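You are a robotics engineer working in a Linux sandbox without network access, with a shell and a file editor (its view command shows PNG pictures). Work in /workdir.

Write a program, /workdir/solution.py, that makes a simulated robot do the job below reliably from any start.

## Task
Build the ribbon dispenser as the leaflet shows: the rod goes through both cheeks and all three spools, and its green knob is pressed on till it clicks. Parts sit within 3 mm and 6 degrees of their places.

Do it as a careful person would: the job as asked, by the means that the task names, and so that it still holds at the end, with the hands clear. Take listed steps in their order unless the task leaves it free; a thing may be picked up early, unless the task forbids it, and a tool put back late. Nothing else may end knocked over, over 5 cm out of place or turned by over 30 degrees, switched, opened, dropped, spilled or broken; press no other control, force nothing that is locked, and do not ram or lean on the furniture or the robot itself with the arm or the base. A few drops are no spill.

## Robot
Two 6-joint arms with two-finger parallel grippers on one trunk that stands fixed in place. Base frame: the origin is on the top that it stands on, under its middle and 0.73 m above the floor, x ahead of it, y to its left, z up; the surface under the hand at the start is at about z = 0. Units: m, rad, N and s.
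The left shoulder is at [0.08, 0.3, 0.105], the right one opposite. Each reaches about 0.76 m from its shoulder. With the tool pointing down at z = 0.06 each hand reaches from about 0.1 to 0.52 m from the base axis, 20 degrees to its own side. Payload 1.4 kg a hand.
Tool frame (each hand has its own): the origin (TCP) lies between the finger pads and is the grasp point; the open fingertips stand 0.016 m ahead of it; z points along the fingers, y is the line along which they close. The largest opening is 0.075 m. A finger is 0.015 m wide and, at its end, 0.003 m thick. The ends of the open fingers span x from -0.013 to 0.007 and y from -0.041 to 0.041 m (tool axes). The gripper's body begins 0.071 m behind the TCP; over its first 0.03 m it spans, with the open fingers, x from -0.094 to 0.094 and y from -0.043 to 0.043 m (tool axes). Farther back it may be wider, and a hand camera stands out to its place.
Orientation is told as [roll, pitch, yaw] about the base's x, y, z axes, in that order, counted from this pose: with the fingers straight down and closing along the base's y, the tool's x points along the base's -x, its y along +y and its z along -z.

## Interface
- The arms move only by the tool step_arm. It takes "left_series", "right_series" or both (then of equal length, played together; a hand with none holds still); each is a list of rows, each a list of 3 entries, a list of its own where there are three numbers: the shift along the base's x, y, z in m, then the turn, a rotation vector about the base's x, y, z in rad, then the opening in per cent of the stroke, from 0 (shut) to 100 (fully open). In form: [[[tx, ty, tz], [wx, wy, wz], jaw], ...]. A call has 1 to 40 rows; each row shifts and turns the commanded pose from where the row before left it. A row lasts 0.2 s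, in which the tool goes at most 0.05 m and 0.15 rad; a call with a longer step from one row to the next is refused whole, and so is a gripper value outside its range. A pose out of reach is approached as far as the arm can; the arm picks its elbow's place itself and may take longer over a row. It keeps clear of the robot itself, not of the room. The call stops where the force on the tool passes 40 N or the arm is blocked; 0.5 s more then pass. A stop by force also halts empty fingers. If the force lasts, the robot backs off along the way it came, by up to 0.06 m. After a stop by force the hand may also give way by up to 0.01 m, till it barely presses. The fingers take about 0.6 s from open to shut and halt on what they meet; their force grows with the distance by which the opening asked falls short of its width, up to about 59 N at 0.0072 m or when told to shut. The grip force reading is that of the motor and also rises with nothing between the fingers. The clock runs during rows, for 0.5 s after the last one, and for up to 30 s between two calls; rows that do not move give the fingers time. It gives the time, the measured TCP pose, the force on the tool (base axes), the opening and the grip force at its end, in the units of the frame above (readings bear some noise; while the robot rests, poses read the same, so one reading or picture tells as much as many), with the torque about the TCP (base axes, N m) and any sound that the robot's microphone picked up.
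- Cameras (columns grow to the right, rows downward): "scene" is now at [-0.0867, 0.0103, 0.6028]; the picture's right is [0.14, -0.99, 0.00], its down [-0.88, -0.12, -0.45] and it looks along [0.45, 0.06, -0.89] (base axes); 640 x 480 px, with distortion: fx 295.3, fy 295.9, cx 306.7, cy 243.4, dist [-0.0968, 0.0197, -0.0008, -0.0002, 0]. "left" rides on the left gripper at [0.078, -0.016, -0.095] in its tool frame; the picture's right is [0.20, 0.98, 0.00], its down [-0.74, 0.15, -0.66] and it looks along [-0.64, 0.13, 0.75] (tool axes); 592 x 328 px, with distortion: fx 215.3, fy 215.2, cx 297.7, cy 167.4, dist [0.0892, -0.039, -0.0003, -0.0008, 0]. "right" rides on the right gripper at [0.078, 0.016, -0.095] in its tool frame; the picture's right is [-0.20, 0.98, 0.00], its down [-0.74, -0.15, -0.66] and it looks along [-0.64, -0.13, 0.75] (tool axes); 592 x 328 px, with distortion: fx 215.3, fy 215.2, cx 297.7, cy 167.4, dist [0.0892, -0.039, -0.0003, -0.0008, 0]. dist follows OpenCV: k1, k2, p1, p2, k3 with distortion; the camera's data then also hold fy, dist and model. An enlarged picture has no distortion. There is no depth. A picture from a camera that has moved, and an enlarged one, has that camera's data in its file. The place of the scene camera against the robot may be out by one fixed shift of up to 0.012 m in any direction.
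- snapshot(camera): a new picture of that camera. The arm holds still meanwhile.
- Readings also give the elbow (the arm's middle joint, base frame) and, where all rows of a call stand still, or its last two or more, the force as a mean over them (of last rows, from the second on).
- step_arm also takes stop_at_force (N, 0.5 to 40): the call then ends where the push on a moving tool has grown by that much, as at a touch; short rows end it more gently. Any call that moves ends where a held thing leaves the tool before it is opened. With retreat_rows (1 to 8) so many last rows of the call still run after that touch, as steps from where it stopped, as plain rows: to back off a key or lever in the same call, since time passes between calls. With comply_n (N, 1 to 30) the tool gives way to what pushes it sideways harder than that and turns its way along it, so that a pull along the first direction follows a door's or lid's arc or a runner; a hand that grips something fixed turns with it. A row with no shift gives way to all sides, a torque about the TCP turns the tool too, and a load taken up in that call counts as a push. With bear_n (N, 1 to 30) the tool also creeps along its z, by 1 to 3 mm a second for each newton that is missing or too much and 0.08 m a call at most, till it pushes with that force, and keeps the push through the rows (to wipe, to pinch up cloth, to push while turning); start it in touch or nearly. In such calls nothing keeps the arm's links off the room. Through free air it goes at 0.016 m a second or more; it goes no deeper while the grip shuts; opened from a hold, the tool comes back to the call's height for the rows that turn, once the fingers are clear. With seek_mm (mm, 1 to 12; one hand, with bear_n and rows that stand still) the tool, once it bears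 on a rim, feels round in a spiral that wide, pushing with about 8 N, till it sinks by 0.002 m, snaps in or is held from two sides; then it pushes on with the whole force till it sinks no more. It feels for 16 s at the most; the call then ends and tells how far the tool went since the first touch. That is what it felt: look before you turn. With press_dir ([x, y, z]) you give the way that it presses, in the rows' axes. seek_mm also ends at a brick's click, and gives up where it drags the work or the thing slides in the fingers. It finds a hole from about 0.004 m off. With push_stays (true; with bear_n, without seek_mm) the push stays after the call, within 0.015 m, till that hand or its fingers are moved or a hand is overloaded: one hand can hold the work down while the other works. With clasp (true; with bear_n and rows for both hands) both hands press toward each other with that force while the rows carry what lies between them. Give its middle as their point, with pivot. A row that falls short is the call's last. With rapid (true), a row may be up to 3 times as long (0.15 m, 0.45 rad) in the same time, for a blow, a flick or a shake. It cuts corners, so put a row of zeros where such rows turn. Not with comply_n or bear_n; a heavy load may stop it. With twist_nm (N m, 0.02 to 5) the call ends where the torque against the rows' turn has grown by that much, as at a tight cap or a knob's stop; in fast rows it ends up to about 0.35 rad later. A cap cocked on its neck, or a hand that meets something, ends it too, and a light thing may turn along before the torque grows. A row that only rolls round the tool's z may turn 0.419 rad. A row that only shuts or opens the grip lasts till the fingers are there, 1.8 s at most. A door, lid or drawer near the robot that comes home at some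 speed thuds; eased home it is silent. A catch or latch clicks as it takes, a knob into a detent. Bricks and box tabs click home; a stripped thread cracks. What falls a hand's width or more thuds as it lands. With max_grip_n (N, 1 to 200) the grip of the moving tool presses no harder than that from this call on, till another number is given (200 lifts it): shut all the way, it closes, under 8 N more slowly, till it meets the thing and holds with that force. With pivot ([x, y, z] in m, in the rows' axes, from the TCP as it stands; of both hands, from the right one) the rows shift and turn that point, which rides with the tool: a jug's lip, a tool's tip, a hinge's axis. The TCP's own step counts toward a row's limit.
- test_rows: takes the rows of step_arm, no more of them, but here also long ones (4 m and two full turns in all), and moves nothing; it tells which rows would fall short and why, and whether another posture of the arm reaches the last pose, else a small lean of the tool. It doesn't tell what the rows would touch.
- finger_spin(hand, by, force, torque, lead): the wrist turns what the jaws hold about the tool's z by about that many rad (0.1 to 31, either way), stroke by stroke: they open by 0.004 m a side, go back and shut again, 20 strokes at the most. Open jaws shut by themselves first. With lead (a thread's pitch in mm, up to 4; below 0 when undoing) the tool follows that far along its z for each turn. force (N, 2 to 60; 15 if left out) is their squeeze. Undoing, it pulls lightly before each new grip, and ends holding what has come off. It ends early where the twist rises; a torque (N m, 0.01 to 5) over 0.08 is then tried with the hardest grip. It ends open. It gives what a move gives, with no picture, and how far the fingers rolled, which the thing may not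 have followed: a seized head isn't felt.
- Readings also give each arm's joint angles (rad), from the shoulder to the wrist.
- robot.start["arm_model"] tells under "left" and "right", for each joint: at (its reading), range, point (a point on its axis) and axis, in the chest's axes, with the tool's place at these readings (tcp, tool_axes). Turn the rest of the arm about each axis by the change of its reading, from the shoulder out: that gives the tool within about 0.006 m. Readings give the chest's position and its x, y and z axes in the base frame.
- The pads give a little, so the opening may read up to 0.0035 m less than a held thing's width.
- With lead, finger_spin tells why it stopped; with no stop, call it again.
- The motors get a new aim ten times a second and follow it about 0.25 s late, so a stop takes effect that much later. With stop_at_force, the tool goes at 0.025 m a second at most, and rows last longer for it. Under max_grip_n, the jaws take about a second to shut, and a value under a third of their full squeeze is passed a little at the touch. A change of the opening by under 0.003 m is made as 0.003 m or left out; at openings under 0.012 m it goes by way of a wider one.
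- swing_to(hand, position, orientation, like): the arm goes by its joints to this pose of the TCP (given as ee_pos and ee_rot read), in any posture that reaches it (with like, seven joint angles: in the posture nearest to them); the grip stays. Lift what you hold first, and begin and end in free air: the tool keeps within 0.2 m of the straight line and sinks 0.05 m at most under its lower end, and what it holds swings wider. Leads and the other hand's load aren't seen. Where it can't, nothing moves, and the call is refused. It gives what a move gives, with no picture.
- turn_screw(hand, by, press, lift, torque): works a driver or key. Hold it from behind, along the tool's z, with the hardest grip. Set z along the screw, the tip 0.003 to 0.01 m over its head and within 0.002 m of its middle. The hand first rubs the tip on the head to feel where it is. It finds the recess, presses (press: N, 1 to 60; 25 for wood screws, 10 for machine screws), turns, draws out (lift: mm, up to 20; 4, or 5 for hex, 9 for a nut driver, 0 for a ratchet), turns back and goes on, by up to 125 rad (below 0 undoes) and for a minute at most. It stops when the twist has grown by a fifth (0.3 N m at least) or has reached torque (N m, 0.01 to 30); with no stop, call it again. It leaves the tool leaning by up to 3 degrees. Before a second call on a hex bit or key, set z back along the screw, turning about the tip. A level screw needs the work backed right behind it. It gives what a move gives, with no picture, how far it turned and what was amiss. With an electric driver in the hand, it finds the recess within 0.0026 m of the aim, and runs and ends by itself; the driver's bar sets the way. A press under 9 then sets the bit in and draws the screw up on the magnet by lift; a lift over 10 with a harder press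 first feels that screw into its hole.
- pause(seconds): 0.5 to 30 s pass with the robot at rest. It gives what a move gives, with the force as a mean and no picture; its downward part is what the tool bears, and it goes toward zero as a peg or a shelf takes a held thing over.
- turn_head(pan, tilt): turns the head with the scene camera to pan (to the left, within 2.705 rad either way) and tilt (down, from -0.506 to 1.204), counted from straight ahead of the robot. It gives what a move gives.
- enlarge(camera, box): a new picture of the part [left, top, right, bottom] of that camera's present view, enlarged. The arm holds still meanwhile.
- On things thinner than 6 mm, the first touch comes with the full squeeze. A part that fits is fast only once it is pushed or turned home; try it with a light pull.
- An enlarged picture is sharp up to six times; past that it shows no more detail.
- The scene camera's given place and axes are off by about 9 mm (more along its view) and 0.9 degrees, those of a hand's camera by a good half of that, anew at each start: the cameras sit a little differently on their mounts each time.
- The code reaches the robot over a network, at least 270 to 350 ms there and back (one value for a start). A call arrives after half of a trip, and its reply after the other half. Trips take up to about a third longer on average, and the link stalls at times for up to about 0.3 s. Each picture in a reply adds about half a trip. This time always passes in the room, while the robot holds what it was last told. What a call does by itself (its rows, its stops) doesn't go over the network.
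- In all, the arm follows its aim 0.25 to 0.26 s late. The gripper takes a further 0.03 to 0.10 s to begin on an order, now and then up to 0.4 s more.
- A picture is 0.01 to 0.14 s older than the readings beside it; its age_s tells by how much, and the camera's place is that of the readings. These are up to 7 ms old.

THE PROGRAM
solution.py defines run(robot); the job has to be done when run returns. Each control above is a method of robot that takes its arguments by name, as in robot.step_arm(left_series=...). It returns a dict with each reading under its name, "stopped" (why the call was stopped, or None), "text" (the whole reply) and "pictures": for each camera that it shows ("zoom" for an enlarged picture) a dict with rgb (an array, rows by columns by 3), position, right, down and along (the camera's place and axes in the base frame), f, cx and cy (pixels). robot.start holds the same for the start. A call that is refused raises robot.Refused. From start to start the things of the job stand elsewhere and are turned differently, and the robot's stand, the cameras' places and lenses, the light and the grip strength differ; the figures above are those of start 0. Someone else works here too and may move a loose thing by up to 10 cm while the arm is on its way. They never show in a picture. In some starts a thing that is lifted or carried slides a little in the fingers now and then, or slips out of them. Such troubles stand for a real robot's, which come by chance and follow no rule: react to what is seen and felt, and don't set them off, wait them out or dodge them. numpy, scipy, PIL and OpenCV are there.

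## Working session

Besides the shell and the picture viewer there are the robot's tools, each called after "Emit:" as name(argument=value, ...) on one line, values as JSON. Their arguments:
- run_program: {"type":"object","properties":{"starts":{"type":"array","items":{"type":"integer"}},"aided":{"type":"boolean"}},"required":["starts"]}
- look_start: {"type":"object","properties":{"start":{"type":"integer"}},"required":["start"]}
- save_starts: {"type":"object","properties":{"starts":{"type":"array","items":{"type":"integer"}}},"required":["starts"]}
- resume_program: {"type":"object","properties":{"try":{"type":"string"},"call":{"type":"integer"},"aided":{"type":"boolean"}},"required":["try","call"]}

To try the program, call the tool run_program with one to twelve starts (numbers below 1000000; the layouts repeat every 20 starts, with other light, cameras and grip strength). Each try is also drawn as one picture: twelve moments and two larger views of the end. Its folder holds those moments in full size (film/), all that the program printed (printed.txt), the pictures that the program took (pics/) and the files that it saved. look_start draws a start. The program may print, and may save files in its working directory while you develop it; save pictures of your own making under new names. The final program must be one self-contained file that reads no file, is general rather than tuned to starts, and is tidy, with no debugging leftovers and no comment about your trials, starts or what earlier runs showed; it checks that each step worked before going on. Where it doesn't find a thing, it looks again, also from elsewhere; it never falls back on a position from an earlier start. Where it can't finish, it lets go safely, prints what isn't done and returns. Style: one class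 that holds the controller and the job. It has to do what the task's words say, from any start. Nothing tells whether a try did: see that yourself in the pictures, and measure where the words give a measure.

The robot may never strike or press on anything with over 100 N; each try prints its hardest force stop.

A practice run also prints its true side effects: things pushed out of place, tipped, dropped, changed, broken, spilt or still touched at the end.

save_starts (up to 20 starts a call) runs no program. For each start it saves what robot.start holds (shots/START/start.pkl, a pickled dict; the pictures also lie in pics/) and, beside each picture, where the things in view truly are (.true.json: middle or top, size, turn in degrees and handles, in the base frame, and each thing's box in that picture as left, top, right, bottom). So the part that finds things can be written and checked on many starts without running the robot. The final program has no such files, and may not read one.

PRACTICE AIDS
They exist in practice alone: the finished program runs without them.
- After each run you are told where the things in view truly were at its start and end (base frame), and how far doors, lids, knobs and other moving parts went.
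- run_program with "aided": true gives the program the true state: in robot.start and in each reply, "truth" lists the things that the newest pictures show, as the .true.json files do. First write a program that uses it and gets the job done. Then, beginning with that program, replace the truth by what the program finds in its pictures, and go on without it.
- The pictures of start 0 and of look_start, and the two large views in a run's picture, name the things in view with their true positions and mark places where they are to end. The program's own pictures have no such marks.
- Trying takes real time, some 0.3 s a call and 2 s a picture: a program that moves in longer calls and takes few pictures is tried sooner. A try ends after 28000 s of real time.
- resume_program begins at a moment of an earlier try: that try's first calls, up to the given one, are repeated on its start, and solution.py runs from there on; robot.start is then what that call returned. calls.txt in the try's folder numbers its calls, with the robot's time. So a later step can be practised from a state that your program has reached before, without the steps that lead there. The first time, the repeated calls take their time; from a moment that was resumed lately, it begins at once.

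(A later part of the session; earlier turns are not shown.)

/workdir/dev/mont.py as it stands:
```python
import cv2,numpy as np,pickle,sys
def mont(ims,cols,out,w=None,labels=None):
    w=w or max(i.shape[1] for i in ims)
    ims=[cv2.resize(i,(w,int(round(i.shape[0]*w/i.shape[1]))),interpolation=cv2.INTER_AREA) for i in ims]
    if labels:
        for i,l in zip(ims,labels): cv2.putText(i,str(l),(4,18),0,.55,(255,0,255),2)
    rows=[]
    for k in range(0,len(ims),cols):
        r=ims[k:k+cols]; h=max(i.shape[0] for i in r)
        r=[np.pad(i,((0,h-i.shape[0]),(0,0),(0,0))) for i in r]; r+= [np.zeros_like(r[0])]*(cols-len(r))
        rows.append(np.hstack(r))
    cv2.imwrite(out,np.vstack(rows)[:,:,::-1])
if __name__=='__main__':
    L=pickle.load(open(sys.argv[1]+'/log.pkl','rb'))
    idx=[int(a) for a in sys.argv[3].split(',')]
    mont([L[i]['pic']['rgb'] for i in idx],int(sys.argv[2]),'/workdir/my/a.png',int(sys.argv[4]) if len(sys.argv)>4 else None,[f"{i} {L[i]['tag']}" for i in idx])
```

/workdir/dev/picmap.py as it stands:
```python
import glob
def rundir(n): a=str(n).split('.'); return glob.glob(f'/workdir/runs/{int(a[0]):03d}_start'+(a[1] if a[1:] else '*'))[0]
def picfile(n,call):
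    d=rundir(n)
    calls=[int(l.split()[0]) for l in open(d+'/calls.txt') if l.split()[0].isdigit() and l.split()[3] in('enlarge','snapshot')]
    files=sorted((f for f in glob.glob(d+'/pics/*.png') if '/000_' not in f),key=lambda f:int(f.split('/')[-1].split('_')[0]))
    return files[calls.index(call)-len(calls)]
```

Emit:
run_program(starts=[121,123,125,126,127,129,130,133,140,142,144,148])

```text
start 121: the program ran to its end; ended at 624 s after 381 calls; force stops 0; side effects: none; picture: runs/036_start121/film.png
truly, at the start (base frame, m): dispenser base middle [0.187, 0.053, 0.018], turned -168.0 degrees; red ribbon spool middle [0.363, 0.119, 0.036], turned 82.0 degrees; yellow ribbon spool middle [0.38, 0.234, 0.036], turned 82.0 degrees; blue ribbon spool middle [0.372, 0.179, 0.036], turned 82.0 degrees; dispenser cheek middle [0.241, 0.211, 0.037], turned 33.0 degrees; dispenser cheek middle [0.284, 0.239, 0.037], turned 33.0 degrees; dispenser rod middle [0.385, -0.131, 0.023], turned -106.0 degrees; end knob middle [0.364, -0.046, 0.022], turned 77.0 degrees; spool rest middle [0.371, 0.175, 0.009], turned -98.0 degrees; slotted rack middle [0.263, 0.225, 0.008], turned -57.0 degrees; letter l type block middle [0.386, 0.463, 0.012], turned -84.0 degrees; rod rest middle [0.363, -0.12, 0.012], turned -110.0 degrees; lock wedge middle [0.296, 0.472, 0.011], turned -86.0 degrees; letter a type block middle [0.372, 0.535, 0.012], turned -80.0 degrees; letter t type block middle [0.293, 0.542, 0.012], turned -105.0 degrees; dispenser leaflet middle [0.593, 0.059, 0.133], turned -95.0 degrees
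truly, at the end (base frame, m): dispenser base middle [0.223, 0.017, 0.018], turned -90.0 degrees; red ribbon spool middle [0.223, 0.051, 0.048], turned -3.0 degrees; yellow ribbon spool middle [0.223, 0.011, 0.048], turned -2.0 degrees; blue ribbon spool middle [0.223, -0.024, 0.048], turned 0.0 degrees; dispenser cheek middle [0.223, -0.049, 0.04], turned 90.0 degrees; dispenser cheek middle [0.224, 0.082, 0.04], turned 90.0 degrees; dispenser rod middle [0.223, 0.011, 0.048], turned 180.0 degrees; end knob middle [0.224, 0.099, 0.048], turned 180.0 degrees; lock wedge middle [0.296, 0.472, 0.011], turned -86.0 degrees; letter t type block middle [0.293, 0.542, 0.012], turned -105.0 degrees; letter l type block middle [0.386, 0.463, 0.012], turned -84.0 degrees; slotted rack middle [0.263, 0.226, 0.008], turned -55.0 degrees; letter a type block middle [0.372, 0.535, 0.012], turned -80.0 degrees; spool rest middle [0.371, 0.175, 0.009], turned -98.0 degrees; letter u type block middle [0.432, 0.629, 0.012], turned -166.0 degrees; rod rest middle [0.363, -0.121, 0.012], turned -110.0 degrees
The dispenser is built.

start 123: the program ran to its end; ended at 652 s after 387 calls; force stops 0; side effects: none; picture: runs/036_start123/film.png
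truly, at the start (base frame, m): dispenser base middle [0.186, 0.002, 0.018], turned 51.0 degrees; red ribbon spool middle [0.328, 0.166, 0.036], turned 83.0 degrees; yellow ribbon spool middle [0.342, 0.281, 0.036], turned 83.0 degrees; blue ribbon spool middle [0.335, 0.225, 0.036], turned 83.0 degrees; dispenser cheek middle [0.157, 0.181, 0.037], turned 4.0 degrees; dispenser cheek middle [0.209, 0.185, 0.037], turned 4.0 degrees; dispenser rod middle [0.383, -0.165, 0.023], turned -76.0 degrees; end knob middle [0.322, -0.102, 0.022], turned 107.0 degrees; spool rest middle [0.335, 0.221, 0.009], turned -97.0 degrees; rod rest middle [0.358, -0.167, 0.012], turned -79.0 degrees; letter l type block middle [0.263, 0.394, 0.012], turned -75.0 degrees; letter a type block middle [0.239, 0.463, 0.012], turned -71.0 degrees; slotted rack middle [0.183, 0.183, 0.008], turned -86.0 degrees; dispenser leaflet middle [0.524, 0.041, 0.133], turned -85.0 degrees; letter t type block middle [0.159, 0.458, 0.012], turned -96.0 degrees; letter u type block middle [0.283, 0.566, 0.012], turned -157.0 degrees
truly, at the end (base frame, m): dispenser base middle [0.221, 0.016, 0.018], turned -89.0 degrees; red ribbon spool middle [0.221, 0.05, 0.048], turned -74.0 degrees; yellow ribbon spool middle [0.221, 0.01, 0.048], turned -170.0 degrees; blue ribbon spool middle [0.222, -0.024, 0.048], turned 1.0 degrees; dispenser cheek middle [0.222, -0.05, 0.04], turned 91.0 degrees; dispenser cheek middle [0.221, 0.081, 0.04], turned 91.0 degrees; dispenser rod middle [0.221, 0.011, 0.048], turned -180.0 degrees; end knob middle [0.221, 0.099, 0.048], turned 180.0 degrees; lock wedge middle [0.173, 0.389, 0.011], turned -77.0 degrees; letter l type block middle [0.263, 0.394, 0.012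], turned -75.0 degrees; letter a type block middle [0.239, 0.463, 0.012], turned -71.0 degrees; letter t type block middle [0.159, 0.458, 0.012], turned -96.0 degrees; letter u type block middle [0.283, 0.566, 0.012], turned -157.0 degrees; spool rest middle [0.335, 0.221, 0.009], turned -97.0 degrees; slotted rack middle [0.181, 0.183, 0.008], turned -85.0 degrees; rod rest middle [0.359, -0.167, 0.012], turned -80.0 degrees
The dispenser is built.

start 125: the program ran to its end; ended at 934 s after 536 calls; force stops 0; side effects: none; picture: runs/036_start125/film.png
truly, at the start (base frame, m): dispenser base middle [0.238, -0.103, 0.018], turned 35.0 degrees; red ribbon spool middle [0.425, 0.031, 0.036], turned 102.0 degrees; yellow ribbon spool middle [0.401, 0.145, 0.036], turned 102.0 degrees; blue ribbon spool middle [0.412, 0.09, 0.036], turned 102.0 degrees; dispenser cheek middle [0.158, 0.177, 0.037], turned -19.0 degrees; dispenser cheek middle [0.207, 0.161, 0.037], turned -19.0 degrees; dispenser rod middle [0.333, -0.335, 0.023], turned -76.0 degrees; end knob middle [0.271, -0.272, 0.022], turned 107.0 degrees; letter l type block middle [0.365, 0.283, 0.012], turned -77.0 degrees; letter a type block middle [0.343, 0.353, 0.012], turned -73.0 degrees; rod rest middle [0.308, -0.337, 0.012], turned -79.0 degrees; lock wedge middle [0.275, 0.281, 0.011], turned -79.0 degrees; letter t type block middle [0.264, 0.351, 0.012], turned -98.0 degrees; letter u type block middle [0.391, 0.454, 0.012], turned -159.0 degrees; spool rest middle [0.413, 0.086, 0.009], turned -78.0 degrees; letter h type block middle [0.395, 0.544, 0.012], turned -95.0 degrees
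truly, at the end (base frame, m): dispenser base middle [0.219, 0.007, 0.018], turned -90.0 degrees; red ribbon spool middle [0.219, 0.041, 0.048], turned -180.0 degrees; yellow ribbon spool middle [0.219, 0.001, 0.048], turned -180.0 degrees; blue ribbon spool middle [0.219, -0.033, 0.048], turned 0.0 degrees; dispenser cheek middle [0.219, 0.073, 0.04], turned 90.0 degrees; dispenser cheek middle [0.22, -0.059, 0.04], turned 90.0 degrees; dispenser rod middle [0.219, 0.001, 0.048], turned -180.0 degrees; end knob middle [0.219, 0.089, 0.048], turned 0.0 degrees; letter t type block middle [0.264, 0.351, 0.012], turned -98.0 degrees; rod rest middle [0.312, -0.336, 0.012], turned -80.0 degrees; lock wedge middle [0.273, 0.281, 0.011], turned -80.0 degrees; letter a type block middle [0.343, 0.353, 0.012], turned -73.0 degrees; letter u type block middle [0.391, 0.454, 0.012], turned -159.0 degrees; letter l type block middle [0.381, 0.281, 0.012], turned -78.0 degrees; letter h type block middle [0.395, 0.544, 0.012], turned -95.0 degrees; slotted rack middle [0.182, 0.169, 0.008], turned -109.0 degrees
Setback: the blue has left the hand.
Setback: the blue is not where it was.
Setback: the left hand did not get to its place.
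Setback: the rod has left the hand.
Setback: the left hand did not get to its place.
The dispenser is built.

start 126: the program ran to its end; ended at 709 s after 451 calls; force stops 0; side effects: none; picture: runs/036_start126/film.png
truly, at the start (base frame, m): dispenser base middle [0.266, 0.013, 0.018], turned 106.0 degrees; red ribbon spool middle [0.411, 0.036, 0.036], turned 93.0 degrees; yellow ribbon spool middle [0.405, 0.151, 0.036], turned 93.0 degrees; blue ribbon spool middle [0.408, 0.096, 0.036], turned 93.0 degrees; dispenser cheek middle [0.211, 0.186, 0.037], turned 4.0 degrees; dispenser cheek middle [0.263, 0.19, 0.037], turned 4.0 degrees; dispenser rod middle [0.426, -0.195, 0.023], turned -52.0 degrees; end knob middle [0.345, -0.163, 0.022], turned 131.0 degrees; letter l type block middle [0.337, 0.364, 0.012], turned -73.0 degrees; rod rest middle [0.404, -0.207, 0.012], turned -56.0 degrees; lock wedge middle [0.248, 0.357, 0.011], turned -75.0 degrees; letter a type block middle [0.312, 0.432, 0.012], turned -69.0 degrees; slotted rack middle [0.237, 0.188, 0.008], turned -86.0 degrees; spool rest middle [0.408, 0.092, 0.009], turned -87.0 degrees; letter u type block middle [0.353, 0.536, 0.012], turned -155.0 degrees; dispenser leaflet middle [0.601, -0.056, 0.133], turned -87.0 degrees
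truly, at the end (base frame, m): dispenser base middle [0.221, 0.017, 0.018], turned -90.0 degrees; red ribbon spool middle [0.221, 0.051, 0.048], turned 180.0 degrees; yellow ribbon spool middle [0.221, 0.011, 0.048], turned 180.0 degrees; blue ribbon spool middle [0.221, -0.023, 0.048], turned 0.0 degrees; dispenser cheek middle [0.221, -0.049, 0.04], turned 90.0 degrees; dispenser cheek middle [0.221, 0.083, 0.04], turned 90.0 degrees; dispenser rod middle [0.221, 0.012, 0.048], turned 180.0 degrees; end knob middle [0.221, 0.1, 0.048], turned 180.0 degrees; letter t type block middle [0.232, 0.426, 0.012], turned -94.0 degrees; lock wedge middle [0.248, 0.357, 0.011], turned -75.0 degrees; letter a type block middle [0.312, 0.432, 0.012], turned -69.0 degrees; letter l type block middle [0.337, 0.364, 0.012], turned -73.0 degrees; letter u type block middle [0.353, 0.536, 0.012], turned -155.0 degrees; slotted rack middle [0.237, 0.188, 0.008], turned -86.0 degrees; letter h type block middle [0.35, 0.626, 0.012], turned -91.0 degrees; rod rest middle [0.408, -0.209, 0.012], turned -55.0 degrees
The dispenser is built.

start 127: the program ran to its end; ended at 705 s after 450 calls; force stops 0; side effects: none; picture: runs/036_start127/film.png
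truly, at the start (base frame, m): dispenser base middle [0.212, -0.048, 0.018], turned -112.0 degrees; red ribbon spool middle [0.334, -0.041, 0.036], turned 81.0 degrees; yellow ribbon spool middle [0.351, 0.074, 0.036], turned 81.0 degrees; blue ribbon spool middle [0.343, 0.018, 0.036], turned 81.0 degrees; dispenser cheek middle [0.122, 0.134, 0.037], turned -15.0 degrees; dispenser cheek middle [0.172, 0.12, 0.037], turned -15.0 degrees; dispenser rod middle [0.23, -0.34, 0.023], turned -105.0 degrees; end knob middle [0.207, -0.255, 0.022], turned 78.0 degrees; letter a type block middle [0.299, 0.311, 0.012], turned -79.0 degrees; letter l type block middle [0.312, 0.24, 0.012], turned -83.0 degrees; rod rest middle [0.207, -0.329, 0.012], turned -109.0 degrees; letter u type block middle [0.358, 0.406, 0.012], turned -165.0 degrees; letter t type block middle [0.219, 0.319, 0.012], turned -104.0 degrees; lock wedge middle [0.223, 0.248, 0.011], turned -85.0 degrees; letter h type block middle [0.372, 0.495, 0.012], turned -101.0 degrees; type leaflet middle [0.586, 0.495, 0.133], turned -95.0 degrees
truly, at the end (base frame, m): dispenser base middle [0.239, 0.022, 0.018], turned -95.0 degrees; red ribbon spool middle [0.242, 0.056, 0.048], turned 175.0 degrees; yellow ribbon spool middle [0.238, 0.016, 0.048], turned 175.0 degrees; blue ribbon spool middle [0.235, -0.018, 0.048], turned 175.0 degrees; dispenser cheek middle [0.245, 0.087, 0.04], turned 84.0 degrees; dispenser cheek middle [0.232, -0.044, 0.04], turned 84.0 degrees; dispenser rod middle [0.238, 0.016, 0.048], turned 174.0 degrees; end knob middle [0.247, 0.104, 0.048], turned 174.0 degrees; letter t type block middle [0.219, 0.319, 0.012], turned -104.0 degrees; rod rest middle [0.21, -0.331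, 0.012], turned -109.0 degrees; letter a type block middle [0.299, 0.311, 0.012], turned -79.0 degrees; letter u type block middle [0.358, 0.406, 0.012], turned -165.0 degrees; lock wedge middle [0.223, 0.248, 0.011], turned -85.0 degrees; letter h type block middle [0.372, 0.495, 0.012], turned -101.0 degrees; letter l type block middle [0.312, 0.24, 0.012], turned -83.0 degrees; slotted rack middle [0.147, 0.127, 0.008], turned -105.0 degrees
Setback: the fingers missed the knob.
The dispenser is built.

start 129: the program ran to its end; ended at 611 s after 377 calls; force stops 0; side effects: none; picture: runs/036_start129/film.png
truly, at the start (base frame, m): dispenser base middle [0.188, -0.015, 0.018], turned 134.0 degrees; red ribbon spool middle [0.399, 0.101, 0.036], turned 90.0 degrees; yellow ribbon spool middle [0.4, 0.217, 0.036], turned 90.0 degrees; blue ribbon spool middle [0.399, 0.161, 0.036], turned 90.0 degrees; dispenser cheek middle [0.19, 0.142, 0.037], turned 17.0 degrees; dispenser cheek middle [0.24, 0.157, 0.037], turned 17.0 degrees; dispenser rod middle [0.434, -0.122, 0.023], turned -69.0 degrees; end knob middle [0.366, -0.066, 0.022], turned 113.0 degrees; letter l type block middle [0.327, 0.357, 0.012], turned -73.0 degrees; spool rest middle [0.399, 0.157, 0.009], turned -90.0 degrees; letter a type block middle [0.301, 0.425, 0.012], turned -69.0 degrees; lock wedge middle [0.237, 0.349, 0.011], turned -75.0 degrees; rod rest middle [0.409, -0.126, 0.012], turned -73.0 degrees; slotted rack middle [0.215, 0.15, 0.008], turned -73.0 degrees; letter u type block middle [0.343, 0.528, 0.012], turned -155.0 degrees; dispenser leaflet middle [0.59, 0.067, 0.133], turned -82.0 degrees
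truly, at the end (base frame, m): dispenser base middle [0.234, 0.005, 0.018], turned -90.0 degrees; red ribbon spool middle [0.234, 0.039, 0.048], turned -180.0 degrees; yellow ribbon spool middle [0.234, -0.001, 0.048], turned -13.0 degrees; blue ribbon spool middle [0.234, -0.035, 0.048], turned -4.0 degrees; dispenser cheek middle [0.234, -0.061, 0.04], turned 90.0 degrees; dispenser cheek middle [0.234, 0.071, 0.04], turned 90.0 degrees; dispenser rod middle [0.234, 0.0, 0.048], turned -180.0 degrees; end knob middle [0.233, 0.088, 0.048], turned -180.0 degrees; letter t type block middle [0.221, 0.418, 0.012], turned -94.0 degrees; lock wedge middle [0.237, 0.349, 0.011], turned -75.0 degrees; letter a type block middle [0.301, 0.425, 0.012], turned -69.0 degrees; letter l type block middle [0.327, 0.357, 0.012], turned -73.0 degrees; letter u type block middle [0.343, 0.528, 0.012], turned -155.0 degrees; letter h type block middle [0.34, 0.619, 0.012], turned -91.0 degrees; slotted rack middle [0.215, 0.15, 0.008], turned -73.0 degrees; spool rest middle [0.399, 0.157, 0.009], turned -90.0 degrees
The dispenser is built.

start 130: the program ran to its end; ended at 642 s after 388 calls; force stops 0; side effects: none; picture: runs/036_start130/film.png
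truly, at the start (base frame, m): dispenser base middle [0.185, -0.059, 0.018], turned 41.0 degrees; red ribbon spool middle [0.402, 0.218, 0.036], turned 86.0 degrees; yellow ribbon spool middle [0.411, 0.334, 0.036], turned 86.0 degrees; blue ribbon spool middle [0.407, 0.278, 0.036], turned 86.0 degrees; dispenser cheek middle [0.253, 0.166, 0.037], turned -33.0 degrees; dispenser cheek middle [0.296, 0.137, 0.037], turned -33.0 degrees; dispenser rod middle [0.419, -0.204, 0.023], turned -93.0 degrees; end knob middle [0.379, -0.126, 0.022], turned 90.0 degrees; spool rest middle [0.406, 0.274, 0.009], turned -94.0 degrees; letter l type block middle [0.39, 0.392, 0.012], turned -84.0 degrees; rod rest middle [0.395, -0.198, 0.012], turned -97.0 degrees; lock wedge middle [0.3, 0.401, 0.011], turned -86.0 degrees; letter a type block middle [0.377, 0.464, 0.012], turned -80.0 degrees; slotted rack middle [0.275, 0.151, 0.008], turned -123.0 degrees; letter t type block middle [0.297, 0.472, 0.012], turned -105.0 degrees; letter u type block middle [0.436, 0.559, 0.012], turned -166.0 degrees
truly, at the end (base frame, m): dispenser base middle [0.211, 0.004, 0.018], turned -90.0 degrees; red ribbon spool middle [0.211, 0.037, 0.048], turned -109.0 degrees; yellow ribbon spool middle [0.211, -0.002, 0.048], turned -174.0 degrees; blue ribbon spool middle [0.21, -0.036, 0.048], turned 0.0 degrees; dispenser cheek middle [0.211, 0.069, 0.04], turned 90.0 degrees; dispenser cheek middle [0.211, -0.063, 0.04], turned 90.0 degrees; dispenser rod middle [0.211, -0.002, 0.048], turned 180.0 degrees; end knob middle [0.211, 0.086, 0.048], turned 180.0 degrees; lock wedge middle [0.3, 0.401, 0.011], turned -86.0 degrees; letter t type block middle [0.297, 0.472, 0.012],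 turned -105.0 degrees; letter a type block middle [0.377, 0.464, 0.012], turned -80.0 degrees; letter l type block middle [0.39, 0.392, 0.012], turned -84.0 degrees; spool rest middle [0.406, 0.274, 0.009], turned -94.0 degrees; slotted rack middle [0.274, 0.152, 0.008], turned -123.0 degrees; letter u type block middle [0.436, 0.559, 0.012], turned -166.0 degrees; rod rest middle [0.396, -0.199, 0.012], turned -97.0 degrees
The dispenser is built.

start 133: the program ran to its end; ended at 453 s after 251 calls; force stops 0; side effects: none; picture: runs/036_start133/film.png
truly, at the start (base frame, m): dispenser base middle [0.158, 0.051, 0.018], turned 136.0 degrees; red ribbon spool middle [0.421, -0.032, 0.036], turned 78.0 degrees; yellow ribbon spool middle [0.444, 0.082, 0.036], turned 78.0 degrees; blue ribbon spool middle [0.433, 0.027, 0.036], turned 78.0 degrees; dispenser cheek middle [0.28, 0.103, 0.037], turned 5.0 degrees; dispenser cheek middle [0.331, 0.108, 0.037], turned 5.0 degrees; dispenser rod middle [0.394, -0.374, 0.023], turned -103.0 degrees; end knob middle [0.368, -0.29, 0.022], turned 80.0 degrees; letter l type block middle [0.364, 0.257, 0.012], turned -75.0 degrees; letter a type block middle [0.34, 0.326, 0.012], turned -71.0 degrees; rod rest middle [0.371, -0.364, 0.012], turned -106.0 degrees; lock wedge middle [0.275, 0.252, 0.011], turned -77.0 degrees; letter u type block middle [0.385, 0.428, 0.012], turned -157.0 degrees; letter t type block middle [0.261, 0.321, 0.012], turned -96.0 degrees; slotted rack middle [0.305, 0.106, 0.008], turned -85.0 degrees; letter h type block middle [0.384, 0.518, 0.012], turned -93.0 degrees
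truly, at the end (base frame, m): dispenser base middle [0.156, -0.007, 0.018], turned 137.0 degrees; red ribbon spool middle [0.421, -0.032, 0.036], turned 78.0 degrees; yellow ribbon spool middle [0.444, 0.082, 0.036], turned 78.0 degrees; blue ribbon spool middle [0.433, 0.027, 0.036], turned 78.0 degrees; dispenser cheek middle [0.28, 0.103, 0.037], turned 5.0 degrees; dispenser cheek middle [0.331, 0.108, 0.037], turned 5.0 degrees; dispenser rod middle [0.394, -0.374, 0.023], turned -103.0 degrees; end knob middle [0.368, -0.29, 0.022], turned 80.0 degrees; letter t type block middle [0.261, 0.321, 0.012], turned -96.0 degrees; letter a type block middle [0.34, 0.326, 0.012], turned -71.0 degrees; letter u type block middle [0.385, 0.428, 0.012], turned -157.0 degrees; lock wedge middle [0.275, 0.252, 0.011], turned -77.0 degrees; rod rest middle [0.371, -0.364, 0.012], turned -106.0 degrees; letter h type block middle [0.384, 0.518, 0.012], turned -93.0 degrees; letter l type block middle [0.364, 0.257, 0.012], turned -75.0 degrees; slotted rack middle [0.305, 0.106, 0.008], turned -85.0 degrees
Setback: the base is not where it was.
Setback: the fingers missed the base.
Setback: the fingers missed the base.
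Setback: the fingers missed the base.
Setback: the fingers missed the base.
Setback: the fingers missed the base.
Setback: the fingers missed the base.
Setback: the fingers missed the base.
Setback: the fingers missed the base.
Setback: the fingers missed the base.
Setback: the fingers missed the base.
Setback: the fingers missed the base.
Setback: the fingers missed the base.
Setback: the fingers missed the base.
Not done: cheek 1, cheek 2, red, yellow, blue, rod, knob.

start 140: the program ran to its end; ended at 680 s after 425 calls; force stops 0; side effects: none; picture: runs/036_start140/film.png
truly, at the start (base frame, m): dispenser base middle [0.227, -0.079, 0.018], turned 2.0 degrees; red ribbon spool middle [0.356, 0.065, 0.036], turned 90.0 degrees; yellow ribbon spool middle [0.357, 0.181, 0.036], turned 90.0 degrees; blue ribbon spool middle [0.357, 0.125, 0.036], turned 90.0 degrees; dispenser cheek middle [0.073, 0.086, 0.037], turned 31.0 degrees; dispenser cheek middle [0.117, 0.113, 0.037], turned 31.0 degrees; dispenser rod middle [0.279, -0.241, 0.023], turned -53.0 degrees; end knob middle [0.198, -0.208, 0.022], turned 130.0 degrees; letter l type block middle [0.27, 0.269, 0.012], turned -75.0 degrees; letter a type block middle [0.247, 0.338, 0.012], turned -71.0 degrees; dispenser leaflet middle [0.531, -0.163, 0.133], turned -88.0 degrees; rod rest middle [0.257, -0.253, 0.012], turned -56.0 degrees; letter u type block middle [0.292, 0.44, 0.012], turned -157.0 degrees; spool rest middle [0.357, 0.121, 0.009], turned -90.0 degrees; lock wedge middle [0.18, 0.265, 0.011], turned -77.0 degrees; letter t type block middle [0.167, 0.334, 0.012], turned -96.0 degrees
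truly, at the end (base frame, m): dispenser base middle [0.22, 0.023, 0.018], turned -91.0 degrees; red ribbon spool middle [0.22, 0.057, 0.048], turned 179.0 degrees; yellow ribbon spool middle [0.22, 0.017, 0.048], turned -113.0 degrees; blue ribbon spool middle [0.22, -0.017, 0.048], turned -1.0 degrees; dispenser cheek middle [0.22, -0.043, 0.04], turned -91.0 degrees; dispenser cheek middle [0.221, 0.088, 0.04], turned 89.0 degrees; dispenser rod middle [0.22, 0.018, 0.048], turned 179.0 degrees; end knob middle [0.221, 0.106, 0.048], turned 0.0 degrees; letter a type block middle [0.247, 0.338, 0.012], turned -71.0 degrees; letter u type block middle [0.292, 0.44, 0.012], turned -157.0 degrees; letter t type block middle [0.167, 0.334, 0.012], turned -96.0 degrees; lock wedge middle [0.18, 0.265, 0.011], turned -77.0 degrees; letter l type block middle [0.27, 0.269, 0.012], turned -75.0 degrees; letter h type block middle [0.293, 0.53, 0.012], turned -93.0 degrees; rod rest middle [0.256, -0.253, 0.012], turned -56.0 degrees; type leaflet middle [0.506, 0.559, 0.133], turned -87.0 degrees
The dispenser is built.

start 142: the program ran to its end; ended at 618 s after 373 calls; force stops 0; side effects: none; picture: runs/036_start142/film.png
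truly, at the start (base frame, m): dispenser base middle [0.239, 0.089, 0.018], turned 20.0 degrees; red ribbon spool middle [0.387, 0.17, 0.036], turned 92.0 degrees; yellow ribbon spool middle [0.383, 0.286, 0.036], turned 92.0 degrees; blue ribbon spool middle [0.385, 0.23, 0.036], turned 92.0 degrees; dispenser cheek middle [0.242, 0.229, 0.037], turned 22.0 degrees; dispenser cheek middle [0.29, 0.249, 0.037], turned 22.0 degrees; dispenser rod middle [0.338, -0.146, 0.023], turned -94.0 degrees; end knob middle [0.299, -0.067, 0.022], turned 89.0 degrees; spool rest middle [0.385, 0.226, 0.009], turned -88.0 degrees; letter l type block middle [0.331, 0.414, 0.012], turned -77.0 degrees; slotted rack middle [0.266, 0.239, 0.008], turned -68.0 degrees; rod rest middle [0.314, -0.14, 0.012], turned -98.0 degrees; letter a type block middle [0.309, 0.483, 0.012], turned -73.0 degrees; dispenser leaflet middle [0.556, 0.045, 0.133], turned -86.0 degrees; letter u type block middle [0.357, 0.584, 0.012], turned -159.0 degrees; letter h type block middle [0.36, 0.674, 0.012], turned -95.0 degrees
truly, at the end (base frame, m): dispenser base middle [0.213, 0.02, 0.018], turned -90.0 degrees; red ribbon spool middle [0.213, 0.054, 0.048], turned 0.0 degrees; yellow ribbon spool middle [0.213, 0.014, 0.048], turned -176.0 degrees; blue ribbon spool middle [0.213, -0.02, 0.048], turned 0.0 degrees; dispenser cheek middle [0.214, -0.046, 0.04], turned 91.0 degrees; dispenser cheek middle [0.212, 0.086, 0.04], turned 90.0 degrees; dispenser rod middle [0.213, 0.015, 0.048], turned -179.0 degrees; end knob middle [0.212, 0.103, 0.048], turned 1.0 degrees; lock wedge middle [0.241, 0.412, 0.011], turned -79.0 degrees; letter t type block middle [0.229, 0.481, 0.012], turned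 -98.0 degrees; letter l type block middle [0.331, 0.414, 0.012], turned -77.0 degrees; letter a type block middle [0.309, 0.483, 0.012], turned -73.0 degrees; slotted rack middle [0.266, 0.239, 0.008], turned -68.0 degrees; letter u type block middle [0.357, 0.584, 0.012], turned -159.0 degrees; spool rest middle [0.385, 0.226, 0.009], turned -88.0 degrees; rod rest middle [0.314, -0.14, 0.012], turned -98.0 degrees
The dispenser is built.

start 144: the program ran to its end; ended at 806 s after 531 calls; force stops 0; side effects: none; picture: runs/036_start144/film.png
truly, at the start (base frame, m): dispenser base middle [0.257, -0.007, 0.018], turned 53.0 degrees; red ribbon spool middle [0.4, 0.036, 0.036], turned 96.0 degrees; yellow ribbon spool middle [0.388, 0.151, 0.036], turned 96.0 degrees; blue ribbon spool middle [0.394, 0.095, 0.036], turned 96.0 degrees; dispenser cheek middle [0.222, 0.176, 0.037], turned 6.0 degrees; dispenser cheek middle [0.273, 0.181, 0.037], turned 6.0 degrees; dispenser rod middle [0.344, -0.237, 0.023], turned -66.0 degrees; end knob middle [0.273, -0.185, 0.022], turned 117.0 degrees; letter l type block middle [0.338, 0.296, 0.012], turned -74.0 degrees; letter a type block middle [0.313, 0.364, 0.012], turned -70.0 degrees; rod rest middle [0.319, -0.242, 0.012], turned -70.0 degrees; lock wedge middle [0.248, 0.289, 0.011], turned -76.0 degrees; letter t type block middle [0.233, 0.358, 0.012], turned -95.0 degrees; letter u type block middle [0.355, 0.467, 0.012], turned -156.0 degrees; slotted rack middle [0.248, 0.179, 0.008], turned -84.0 degrees; spool rest middle [0.394, 0.091, 0.009], turned -84.0 degrees
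truly, at the end (base frame, m): dispenser base middle [0.222, 0.019, 0.018], turned -89.0 degrees; red ribbon spool middle [0.222, 0.053, 0.048], turned -179.0 degrees; yellow ribbon spool middle [0.222, 0.013, 0.048], turned -2.0 degrees; blue ribbon spool middle [0.223, -0.022, 0.048], turned -179.0 degrees; dispenser cheek middle [0.223, -0.047, 0.04], turned 91.0 degrees; dispenser cheek middle [0.222, 0.085, 0.04], turned 91.0 degrees; dispenser rod middle [0.223, 0.013, 0.048], turned -179.0 degrees; end knob middle [0.222, 0.101, 0.048], turned 1.0 degrees; letter t type block middle [0.233, 0.358, 0.012], turned -95.0 degrees; letter a type block middle [0.313, 0.364, 0.012], turned -70.0 degrees; lock wedge middle [0.248, 0.289, 0.011], turned -76.0 degrees; letter u type block middle [0.355, 0.467, 0.012], turned -156.0 degrees; letter l type block middle [0.338, 0.296, 0.012], turned -74.0 degrees; letter h type block middle [0.353, 0.557, 0.012], turned -92.0 degrees; rod rest middle [0.321, -0.241, 0.012], turned -70.0 degrees; slotted rack middle [0.248, 0.179, 0.008], turned -84.0 degrees
Setback: the fingers missed the knob.
The dispenser is built.

start 148: the program ran to its end; ended at 667 s after 402 calls; force stops 0; side effects: none; picture: runs/036_start148/film.png
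truly, at the start (base frame, m): dispenser base middle [0.192, -0.125, 0.018], turned -30.0 degrees; red ribbon spool middle [0.342, 0.111, 0.036], turned 98.0 degrees; yellow ribbon spool middle [0.325, 0.226, 0.036], turned 98.0 degrees; blue ribbon spool middle [0.333, 0.17, 0.036], turned 98.0 degrees; dispenser cheek middle [0.121, 0.074, 0.037], turned 23.0 degrees; dispenser cheek middle [0.169, 0.094, 0.037], turned 23.0 degrees; dispenser rod middle [0.4, -0.203, 0.023], turned -74.0 degrees; end knob middle [0.337, -0.143, 0.022], turned 109.0 degrees; letter l type block middle [0.289, 0.281, 0.012], turned -73.0 degrees; rod rest middle [0.375, -0.206, 0.012], turned -78.0 degrees; letter a type block middle [0.262, 0.349, 0.012], turned -69.0 degrees; spool rest middle [0.334, 0.166, 0.009], turned -82.0 degrees; letter u type block middle [0.302, 0.453, 0.012], turned -155.0 degrees; lock wedge middle [0.199, 0.272, 0.011], turned -75.0 degrees; letter t type block middle [0.182, 0.341, 0.012], turned -94.0 degrees; letter h type block middle [0.299, 0.543, 0.012], turned -91.0 degrees
truly, at the end (base frame, m): dispenser base middle [0.25, 0.016, 0.018], turned -90.0 degrees; red ribbon spool middle [0.25, 0.05, 0.048], turned -180.0 degrees; yellow ribbon spool middle [0.25, 0.01, 0.048], turned -58.0 degrees; blue ribbon spool middle [0.25, -0.024, 0.048], turned 0.0 degrees; dispenser cheek middle [0.25, -0.05, 0.04], turned -90.0 degrees; dispenser cheek middle [0.25, 0.082, 0.04], turned 90.0 degrees; dispenser rod middle [0.25, 0.011, 0.048], turned -180.0 degrees; end knob middle [0.25, 0.099, 0.048], turned -180.0 degrees; letter t type block middle [0.182, 0.341, 0.012], turned -94.0 degrees; letter a type block middle [0.262, 0.349, 0.012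], turned -69.0 degrees; letter u type block middle [0.302, 0.453, 0.012], turned -155.0 degrees; lock wedge middle [0.199, 0.272, 0.011], turned -75.0 degrees; letter l type block middle [0.289, 0.281, 0.012], turned -73.0 degrees; letter h type block middle [0.299, 0.543, 0.012], turned -91.0 degrees; rod rest middle [0.375, -0.206, 0.012], turned -77.0 degrees; spool rest middle [0.334, 0.166, 0.009], turned -82.0 degrees
Setback: the right hand did not get to its place.
While putting back: the base has left the hand.
The dispenser is built.
```

View /workdir/runs/036_start133/film.png

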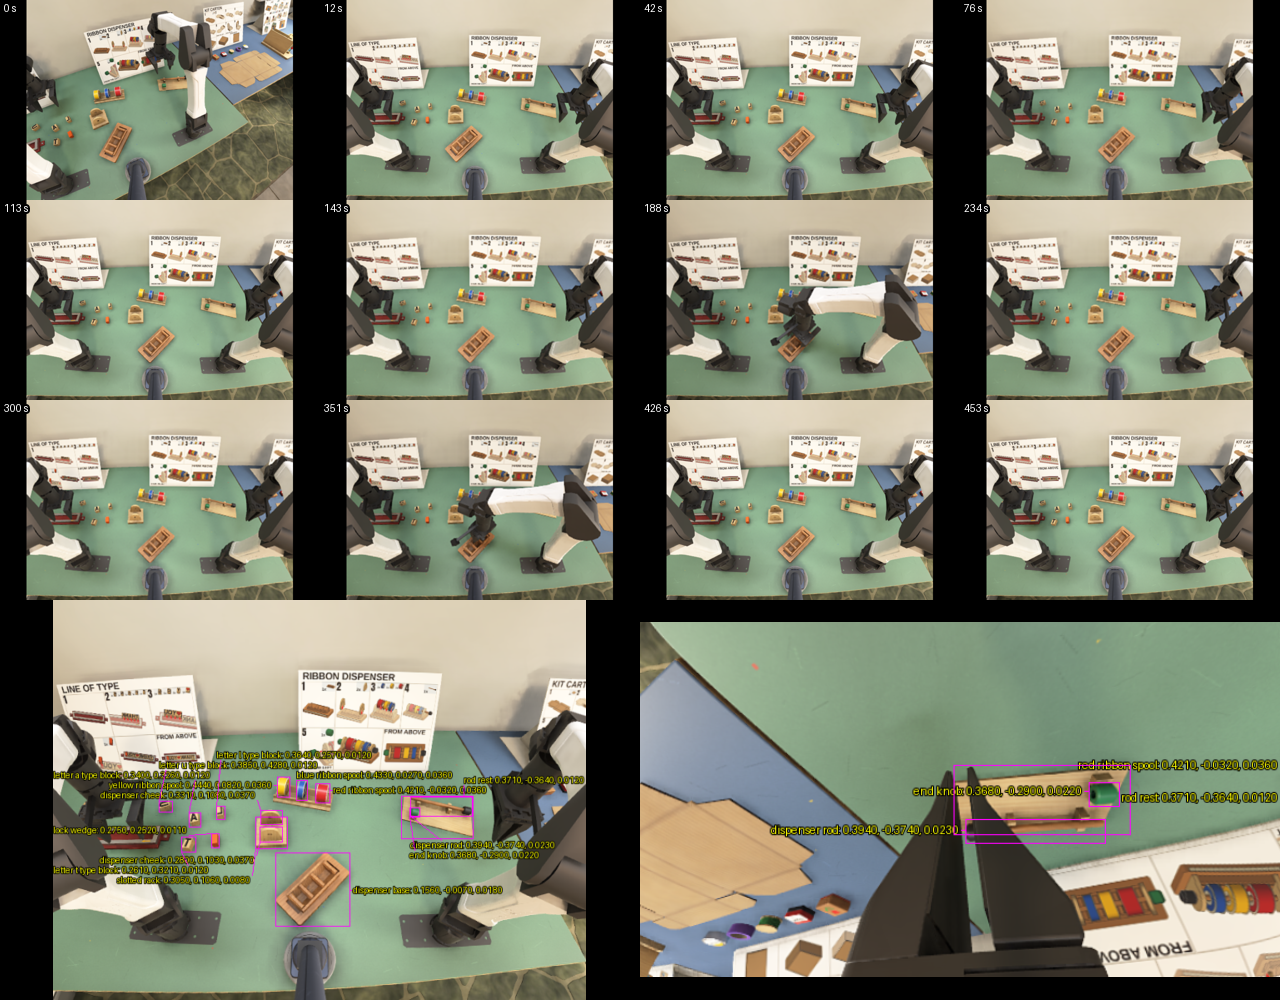

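```bash
cd /workdir && head -c 5000 runs/036_start133/calls.txt; ls runs/036_start133 runs/036_start133/pics | head -80; cat dev/v.py; cat dev/hooks.py
```

```text
1 1.8 s turn_head
2 4.6 s step_arm
3 4.9 s snapshot
4 5.8 s enlarge
5 6.3 s enlarge
6 6.9 s enlarge
7 7.6 s enlarge
8 8.3 s snapshot
9 9.0 s enlarge
10 10.3 s snapshot
11 11.0 s enlarge
12 12.5 s snapshot
13 13.1 s enlarge
14 14.4 s snapshot
15 15.1 s enlarge
16 16.8 s snapshot
17 17.4 s test_rows
18 22.3 s step_arm
19 24.4 s step_arm
20 24.8 s enlarge
21 25.3 s enlarge
22 29.1 s step_arm
23 30.2 s step_arm
24 31.9 s step_arm
25 36.9 s step_arm
26 37.3 s enlarge
27 38.6 s enlarge
28 39.6 s enlarge
29 40.6 s enlarge
30 41.6 s snapshot
31 42.2 s test_rows
32 49.9 s step_arm
33 52.0 s step_arm
34 52.4 s enlarge
35 52.9 s enlarge
36 57.5 s step_arm
37 57.9 s enlarge
38 61.9 s step_arm
39 64.5 s step_arm
40 65.7 s step_arm
41 67.0 s step_arm
42 68.6 s step_arm
43 76.3 s step_arm
44 76.7 s enlarge
45 78.1 s enlarge
46 79.1 s enlarge
47 80.2 s enlarge
48 81.2 s snapshot
49 81.8 s test_rows
50 86.8 s step_arm
51 89.0 s step_arm
52 89.4 s enlarge
53 90.0 s enlarge
54 93.7 s step_arm
55 94.1 s enlarge
56 96.7 s step_arm
57 99.8 s step_arm
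58 100.8 s step_arm
59 101.9 s step_arm
60 103.6 s step_arm
61 108.5 s step_arm
62 108.8 s enlarge
63 110.2 s enlarge
64 111.1 s enlarge
65 112.1 s enlarge
66 113.2 s snapshot
67 113.8 s test_rows
68 118.5 s step_arm
69 120.6 s step_arm
70 120.9 s enlarge
71 121.5 s enlarge
72 125.4 s step_arm
73 125.8 s enlarge
74 128.6 s step_arm
75 131.6 s step_arm
76 132.7 s step_arm
77 133.8 s step_arm
78 135.4 s step_arm
79 140.3 s step_arm
80 140.8 s enlarge
81 141.8 s enlarge
82 142.9 s enlarge
83 143.9 s enlarge
84 144.9 s snapshot
85 150.0 s step_arm
86 152.1 s step_arm
87 152.5 s enlarge
88 153.0 s enlarge
89 156.7 s step_arm
90 157.2 s enlarge
91 159.7 s step_arm
92 162.8 s step_arm
93 163.8 s step_arm
94 165.1 s step_arm
95 166.8 s step_arm
96 171.8 s step_arm
97 172.2 s enlarge
98 173.1 s enlarge
99 174.2 s enlarge
100 175.1 s enlarge
101 176.1 s snapshot
102 181.1 s step_arm
103 183.2 s step_arm
104 183.5 s enlarge
105 184.1 s enlarge
106 187.8 s step_arm
107 188.2 s enlarge
108 190.8 s step_arm
109 194.1 s step_arm
110 195.3 s step_arm
111 196.4 s step_arm
112 198.1 s step_arm
113 203.0 s step_arm
114 203.4 s enlarge
115 204.3 s enlarge
116 205.3 s enlarge
117 206.2 s enlarge
118 207.3 s snapshot
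119 208.0 s test_rows
120 212.8 s step_arm
121 214.9 s step_arm
122 215.2 s enlarge
123 215.7 s enlarge
124 219.2 s step_arm
125 219.6 s enlarge
126 222.3 s step_arm
127 225.4 s step_arm
128 226.5 s step_arm
129 227.8 s step_arm
130 229.5 s step_arm
131 234.4 s step_arm
132 234.7 s enlarge
133 235.8 s enlarge
134 236.7 s enlarge
135 237.8 s enlarge
136 238.8 s snapshot
137 239.4 s test_rows
138 244.2 s step_arm
139 246.3 s step_arm
140 246.6 s enlarge
141 247.2 s enlarge
142 250.9 s step_arm
143 251.2 s enlarge
144 253.8 s step_arm
145 257.1 s step_arm
146 258.2 s step_arm
147 259.4 s step_arm
148 261.2 s step_arm
149 266.1 s step_arm
150 266.5 s enlarge
151 267.4 s enlarge
152 268.4 s enlarge
153 269.5 s enlarge
154 270.5 s snapshot
155 275.5 s step_arm
156 277.5 s step_arm
157 277.9 s enlarge
158 278.5 s enlarge
159 282.0 s step_arm
160 282.4 s enlarge
161 285.0 s step_arm
162 288.1 s step_arm
163 289.2 s step_arm
164 290.5 s step_arm
165 292.2 s step_arm
166 297.1 s step_arm
167 297.5 s enlarge
168 298.4 s enlarge
169 299.4 s enlarge
170 300.4 s enlarge
171 301.4 s snapshot
172 306.4 s step_arm
173 308.5 s step_arm
174 308.9 s enlarge
175 309.4 s enlarge
176 312.9 s step_arm
177 313.3 s enlarge
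178 315.8 s step_arm
179 319.1 s step_arm
180 320.2 s step_arm
181 321.5 s step_arm
182 323.2 s step_arm
183 328.0 s step_arm
184 328.5 s enlarge
185 329.4 s enlarge
186 330.5 s enlarge
187 331.4 s enlarge
188 332.5 s snapshot
189 337.6 s step_arm
190 339.7 s step_arm
191 340.0 s enlarge
192 340.5 s enlarge
193 344.3 s step_arm
194 344.7 s enlarge
195 347.3 s step_arm
196 350.5 s step_arm
197 351.6 s step_arm
198 352.8 s step_arm
199 354.5 s step_arm
200 359.4 s step_arm
201 359.8 s enlarge
202 360.8 s enlarge
203 361.9 s enlarge
204 362.9 s enlarge
205 364.0 s snapshot
206 369.1 s step_arm
207 371.2 s step_arm
208 371.6 s enlarge
209 372.2 s enlarge
210 376.1 s step_arm
211 376.4 s enlarge
212 379.0 s step_arm
213 382.3 s step_arm
214 383.3 s step_arm
215 384.8 s step_arm
216 386.5 s step_arm
217 391.4 s step_arm
218 391.8 s enlarge
219 392.7 s enlarge
220 393.6 s enlarge
221 394.6 s enlarge
222 395.6 s snapshot
223 400.6 s step_arm
224 402.7 s step_arm
225 403.0 s enlarge
226 403.6 s enlarge
227 407.3 s step_arm
228 407.7 s enlarge
229 410.3 s step_arm
230 413.6 s step_arm
231 414.6 s step_arm
232 415.7 s step_arm
233 417.4 s step_arm
234 422.3 s step_arm
235 422.6 s enlarge
236 423.5 s enlarge
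237 424.5 s enlarge
238 425.5 s enlarge
239 426.5 s snapshot
240 431.5 s step_arm
241 433.6 s step_arm
242 433.9 s enlarge
243 434.4 s enlarge
244 438.2 s step_arm
245 438.6 s enlarge
246 441.1 s step_arm
247 444.2 s step_arm
248 445.3 s step_arm
249 446.4 s step_arm
250 448.2 s step_arm
251 453.1 s step_aruns/036_start133:
calls.txt
film
film.png
pics
printed.txt
solution.py

runs/036_start133/pics:
000_left.json
000_left.png
000_right.json
000_right.png
000_scene.json
000_scene.png
003_scene.json
003_scene.png
004_zoom.json
004_zoom.png
005_zoom.json
005_zoom.png
006_zoom.json
006_zoom.png
007_zoom.json
007_zoom.png
008_scene.json
008_scene.png
009_zoom.json
009_zoom.png
010_scene.json
010_scene.png
011_zoom.json
011_zoom.png
012_scene.json
012_scene.png
013_zoom.json
013_zoom.png
014_scene.json
014_scene.png
015_zoom.json
015_zoom.png
016_scene.json
016_scene.png
021_zoom.json
021_zoom.png
022_zoom.json
022_zoom.png
029_zoom.json
029_zoom.png
030_zoom.json
030_zoom.png
031_zoom.json
031_zoom.png
032_zoom.json
032_zoom.png
033_scene.json
033_scene.png
038_zoom.json
038_zoom.png
039_zoom.json
039_zoom.png
042_zoom.json
042_zoom.png
051_zoom.json
051_zoom.png
052_zoom.json
052_zoom.png
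053_zoom.json
053_zoom.png
054_zoom.json
054_zoom.png
055_scene.json
055_scene.png
060_zoom.json
060_zoom.png
061_zoom.json
061_zoom.png
064_zoom.json
064_zoom.png
073_zoom.json
"""v.py cols width run:call,call run:call ... ; prefix call with p for the raw picture; the nearest fit at or before the call is shown"""
import sys,glob,cv2,os
sys.path.insert(0,'/workdir/dev')
from mont import mont
from picmap import *
ims=[];lab=[]
if os.path.exists('/workdir/my/a.png'): os.remove('/workdir/my/a.png')
for a in sys.argv[3:]:
    r,cs=a.split(':'); d=rundir(r); have=sorted(int(os.path.basename(f)[:-4]) for f in glob.glob(d+'/fit/*.jpg'))
    for c in cs.split(','):
        if c[0]=='p': f=picfile(r,int(c[1:]))
        elif c[0]=='f': f=sorted(glob.glob(d+'/film/*.png'))[int(c[1:])]
        else: c=max(h for h in have if h<=int(c)); f=f'{d}/fit/{c:03d}.jpg'
        ims.append(cv2.imread(f)[:,:,::-1].copy()); lab.append(f'{r}:{c}')
mont(ims,int(sys.argv[1]),'/workdir/my/a.png',int(sys.argv[2]),lab)


# ================================================================ development hooks
import pickle as _pickle, time as _time, os as _os
np.set_printoptions(precision=2, suppress=True, linewidth=220)
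DEV = SimpleNamespace(log=None, calls=0, t=0.0, truth={}, job=None, quiet=False, drop=None)
TRUE_NAMES = {"dispenser base": "base", "dispenser rod": "rod", "end knob": "knob", "red ribbon spool": "red",
              "yellow ribbon spool": "yellow", "blue ribbon spool": "blue", "slotted rack": "rack"}


def note(*a):
    if DEV.log is None:
        print(*a)
    else:
        print(f"[{DEV.calls} {DEV.t:.0f}]", *a, file=DEV.log, flush=True)


def show(tw):
    return "(%.1f %.1f %.1f | %.1f %.1f %.1f)" % (*(tw[:3] / MM), *(tw[3:] / DEG))


def draw(view, things, scene, s=1):
    im = cv2.resize(view.rgb, None, fx=s, fy=s, interpolation=cv2.INTER_CUBIC)
    for t in things:
        e = visible_edges(view, [t], scene, 3, 1500)
        if not len(e.points):
            continue
        off, cl = find_edges(view, e, 2.5)
        for p, o, c in zip(e.pixels, off, cl):
            q = ((p + .5) * s - .5) * 16
            cv2.circle(im, (int(q[0]), int(q[1])), 12, (0, 255, 255) if abs(o) < 1.3 and c > .2 else (255, 0, 255), -1, cv2.LINE_AA, 4)
    return im


class Spy:
    def __init__(s, robot):
        s._r, s.start, s.Refused = robot, robot.start, robot.Refused
        s._truth(robot.start)

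    def _truth(s, r):
        if r.get("truth"):
            d = {}
            for t in r["truth"]:
                d.setdefault(TRUE_NAMES.get(t["name"], t["name"]), []).append(dict(t, call=DEV.calls))
            DEV.truth.update(d)

    def __getattr__(s, name):
        def call(**k):
            cut = name == "step_arm" and DEV.drop is not None and DEV.drop(k)
            r = getattr(s._r, name)(**k)
            if cut:
                r["stopped"] = "injected drop"
            DEV.calls += 1
            DEV.t = r.get("t", DEV.t)
            s._truth(r)
            with open("trace.pkl", "ab") as f:
                _pickle.dump((DEV.calls, name, k, {a: b for a, b in r.items() if a != "pictures"}), f)
            for p in r.get("pictures", {}).values():
                p["call"] = DEV.calls
            if name == "test_rows" and "every row" not in r["text"]:
                note("  test", r["text"][:200])
            if name == "step_arm":
                opts = {a: b for a, b in k.items() if "series" not in a}
                hands = [h for h in HANDS if h + "_series" in k]
                extra = [l for l in r["text"].split("\n") if l.strip() and l.split(":")[0] not in r]
                extra += ["STOP " + l[45:] for l in r["text"].split("\n") if "out of reach" in l]
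                extra += [f"{a}: {b}" for a, b in r.items() if not a.startswith(("left", "right", "chest", "head", "t", "pictures", "stopped"))]
                note("  step", len(k[hands[0] + "_series"]), opts or "", *["%s %s F%s g%.1f/%.0f" % (h[0], np.array(r[h + "_ee_pos"]) * 1e3, np.array(r[h + "_ft_force"]), r[h + "_finger_gap"] * 1e3, r[h + "_grasp_force"]) for h in hands],
                     "STOP " + r["stopped"] if r["stopped"] else "", *extra)
            return r
        return call


_make_view = make_view


def make_view(picture, camera):
    v = _make_view(picture, camera)
    v.call = picture.get("call", 0)
    return v


MIDDLE = {"rod": (-76, 0, 0), "base": (0, 0, 17.5), "rod rest": (0, 0, 12), "spool rest": (0, 0, 9), "rack": (0, 0, 7.5), "cheek 1": (0, 0, -8.5), "cheek 2": (0, 0, -8.5)}


def trace_text(e):
    import traceback
    return '' if isinstance(e, RuntimeError) else traceback.format_exc()


def versus(thing, age=3):
    ts = DEV.truth.get("dispenser cheek" if thing.name in CHEEKS else thing.name)
    if not ts or DEV.calls - ts[0]["call"] > age:
        return ""
    p = apply(where(thing), np.array(MIDDLE.get(thing.name, (0, 0, 0))) * MM)
    t = min(ts, key=lambda t: np.linalg.norm(p - t["centre"]))
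    extra = " y%.1f" % wrap(heading(where(thing)[:3, 0]) / DEG - t["yaw"], 360 if thing.name == "base" else 90) if thing.name in (*BOARDS, *CHEEKS) else ""
    return "(%.1f %.1f %.1f%s%s)" % (*((p - t["centre"]) / MM), extra, " t%d" % t["tilt"] if t["tilt"] % 90 else "")


def fit_report(views, things, scene):
    if DEV.log is not None:
        for v in views:
            cv2.imwrite(f"fit/{v.call:03d}.jpg", draw(v, things, scene)[:, :, ::-1], [cv2.IMWRITE_JPEG_QUALITY, 88])
    return " ".join(["  fit", ",".join(f"{v.camera.name[0]}{v.call}" for v in views), *["%s:%s%s" % (t.name.replace("cheek ", "c"), ",".join("%d" % (100 * a / b) if b > 9 else "-" for a, b in t.seen_by.values()), versus(t)) for t in things]])


def dump_state(job, path, extra=None):
    for v in job.stand.views * (job.overview is not None):
        v.layers.clear(); v.smooth = v.rgb = None
    if job.overview is not None:
        job.overview.layers.clear(); job.overview.smooth = None
    names = {id(v): k for k, v in job.shapes.items() if isinstance(k, str)}
    with open(path, "wb") as f:
        p = _pickle.Pickler(f); p.persistent_id = lambda o: names.get(id(o))
        p.dump(dict({k: v for k, v in job.__dict__.items() if k not in ("robot", "shapes") + ("overview",) * ("look" in path)}, extra=extra))


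def load_state(path, robot=None):
    job = DispenserBuilder.__new__(DispenserBuilder)
    if not hasattr(DEV, "shapes"):
        DEV.shapes = all_shapes()
    job.shapes, job.robot = dict(DEV.shapes), robot
    u = _pickle.Unpickler(open(path, "rb")); u.persistent_load = job.shapes.get
    job.__dict__.update(u.load())
    return job


def checkpoint(job, tag):
    if DEV.log is not None:
        dump_state(job, f"state/{DEV.calls:03d}.pkl")
    note("CHECKPOINT", tag)


_look = DispenserBuilder.look


def _logged_look(self, *a, **k):
    if DEV.log is not None:
        dump_state(self, f"state/look{DEV.calls + 1:03d}.pkl", (a, k))
    return _look(self, *a, **k)


DispenserBuilder.look = _logged_look


def dev_start(robot):
    DEV.log = open("log.txt", "w")
    _os.makedirs("fit", exist_ok=True); _os.makedirs("state", exist_ok=True)
    return Spy(robot)


def resumed(robot, run, call):
    import glob
    DEV.calls = call
    return load_state(glob.glob(f"/workdir/runs/{run}*")[0] + f"/state/{call:03d}.pkl", dev_start(robot))


def drop_once(job, names, seed=0):
    """Opens the fingers in the first long carry of each of these parts."""
    left, rng = list(names), np.random.default_rng(seed + int(job.robot.start["left_ee_pos"][0] * 1e4) + int(job.robot.start["pictures"]["scene"]["f"] * 10))

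    def drop(k):
        for h in HANDS:
            rows, load = k.get(h + "_series"), job.hands[h].load
            if rows and load is not None and load.name in left:
                way = np.linalg.norm(np.cumsum([r[0][:2] for r in rows], 0), axis=1)
                if way[-1] > 0.05:
                    i = int(np.argmax(way > min(rng.choice([0.002, 0.015, 0.04, rng.uniform(0, way[-1])]), way[-1] - 0.005)))
                    left.remove(load.name)
                    note("DROP", load.name, i)
                    k[h + "_series"] = rows[:i] + [[r[0], r[1], 100.0] for r in rows[i:i + 2]] + [[[0, 0, 0], [0, 0, 0], j] for j in (100.0, 0.0)]
                    return True
    DEV.drop = drop


def dev_work(job):
    try:
        job.work()
    except Exception as e:
        note("TROUBLE CRASH", repr(e), trace_text(e))
        print("CRASH", repr(e))
```

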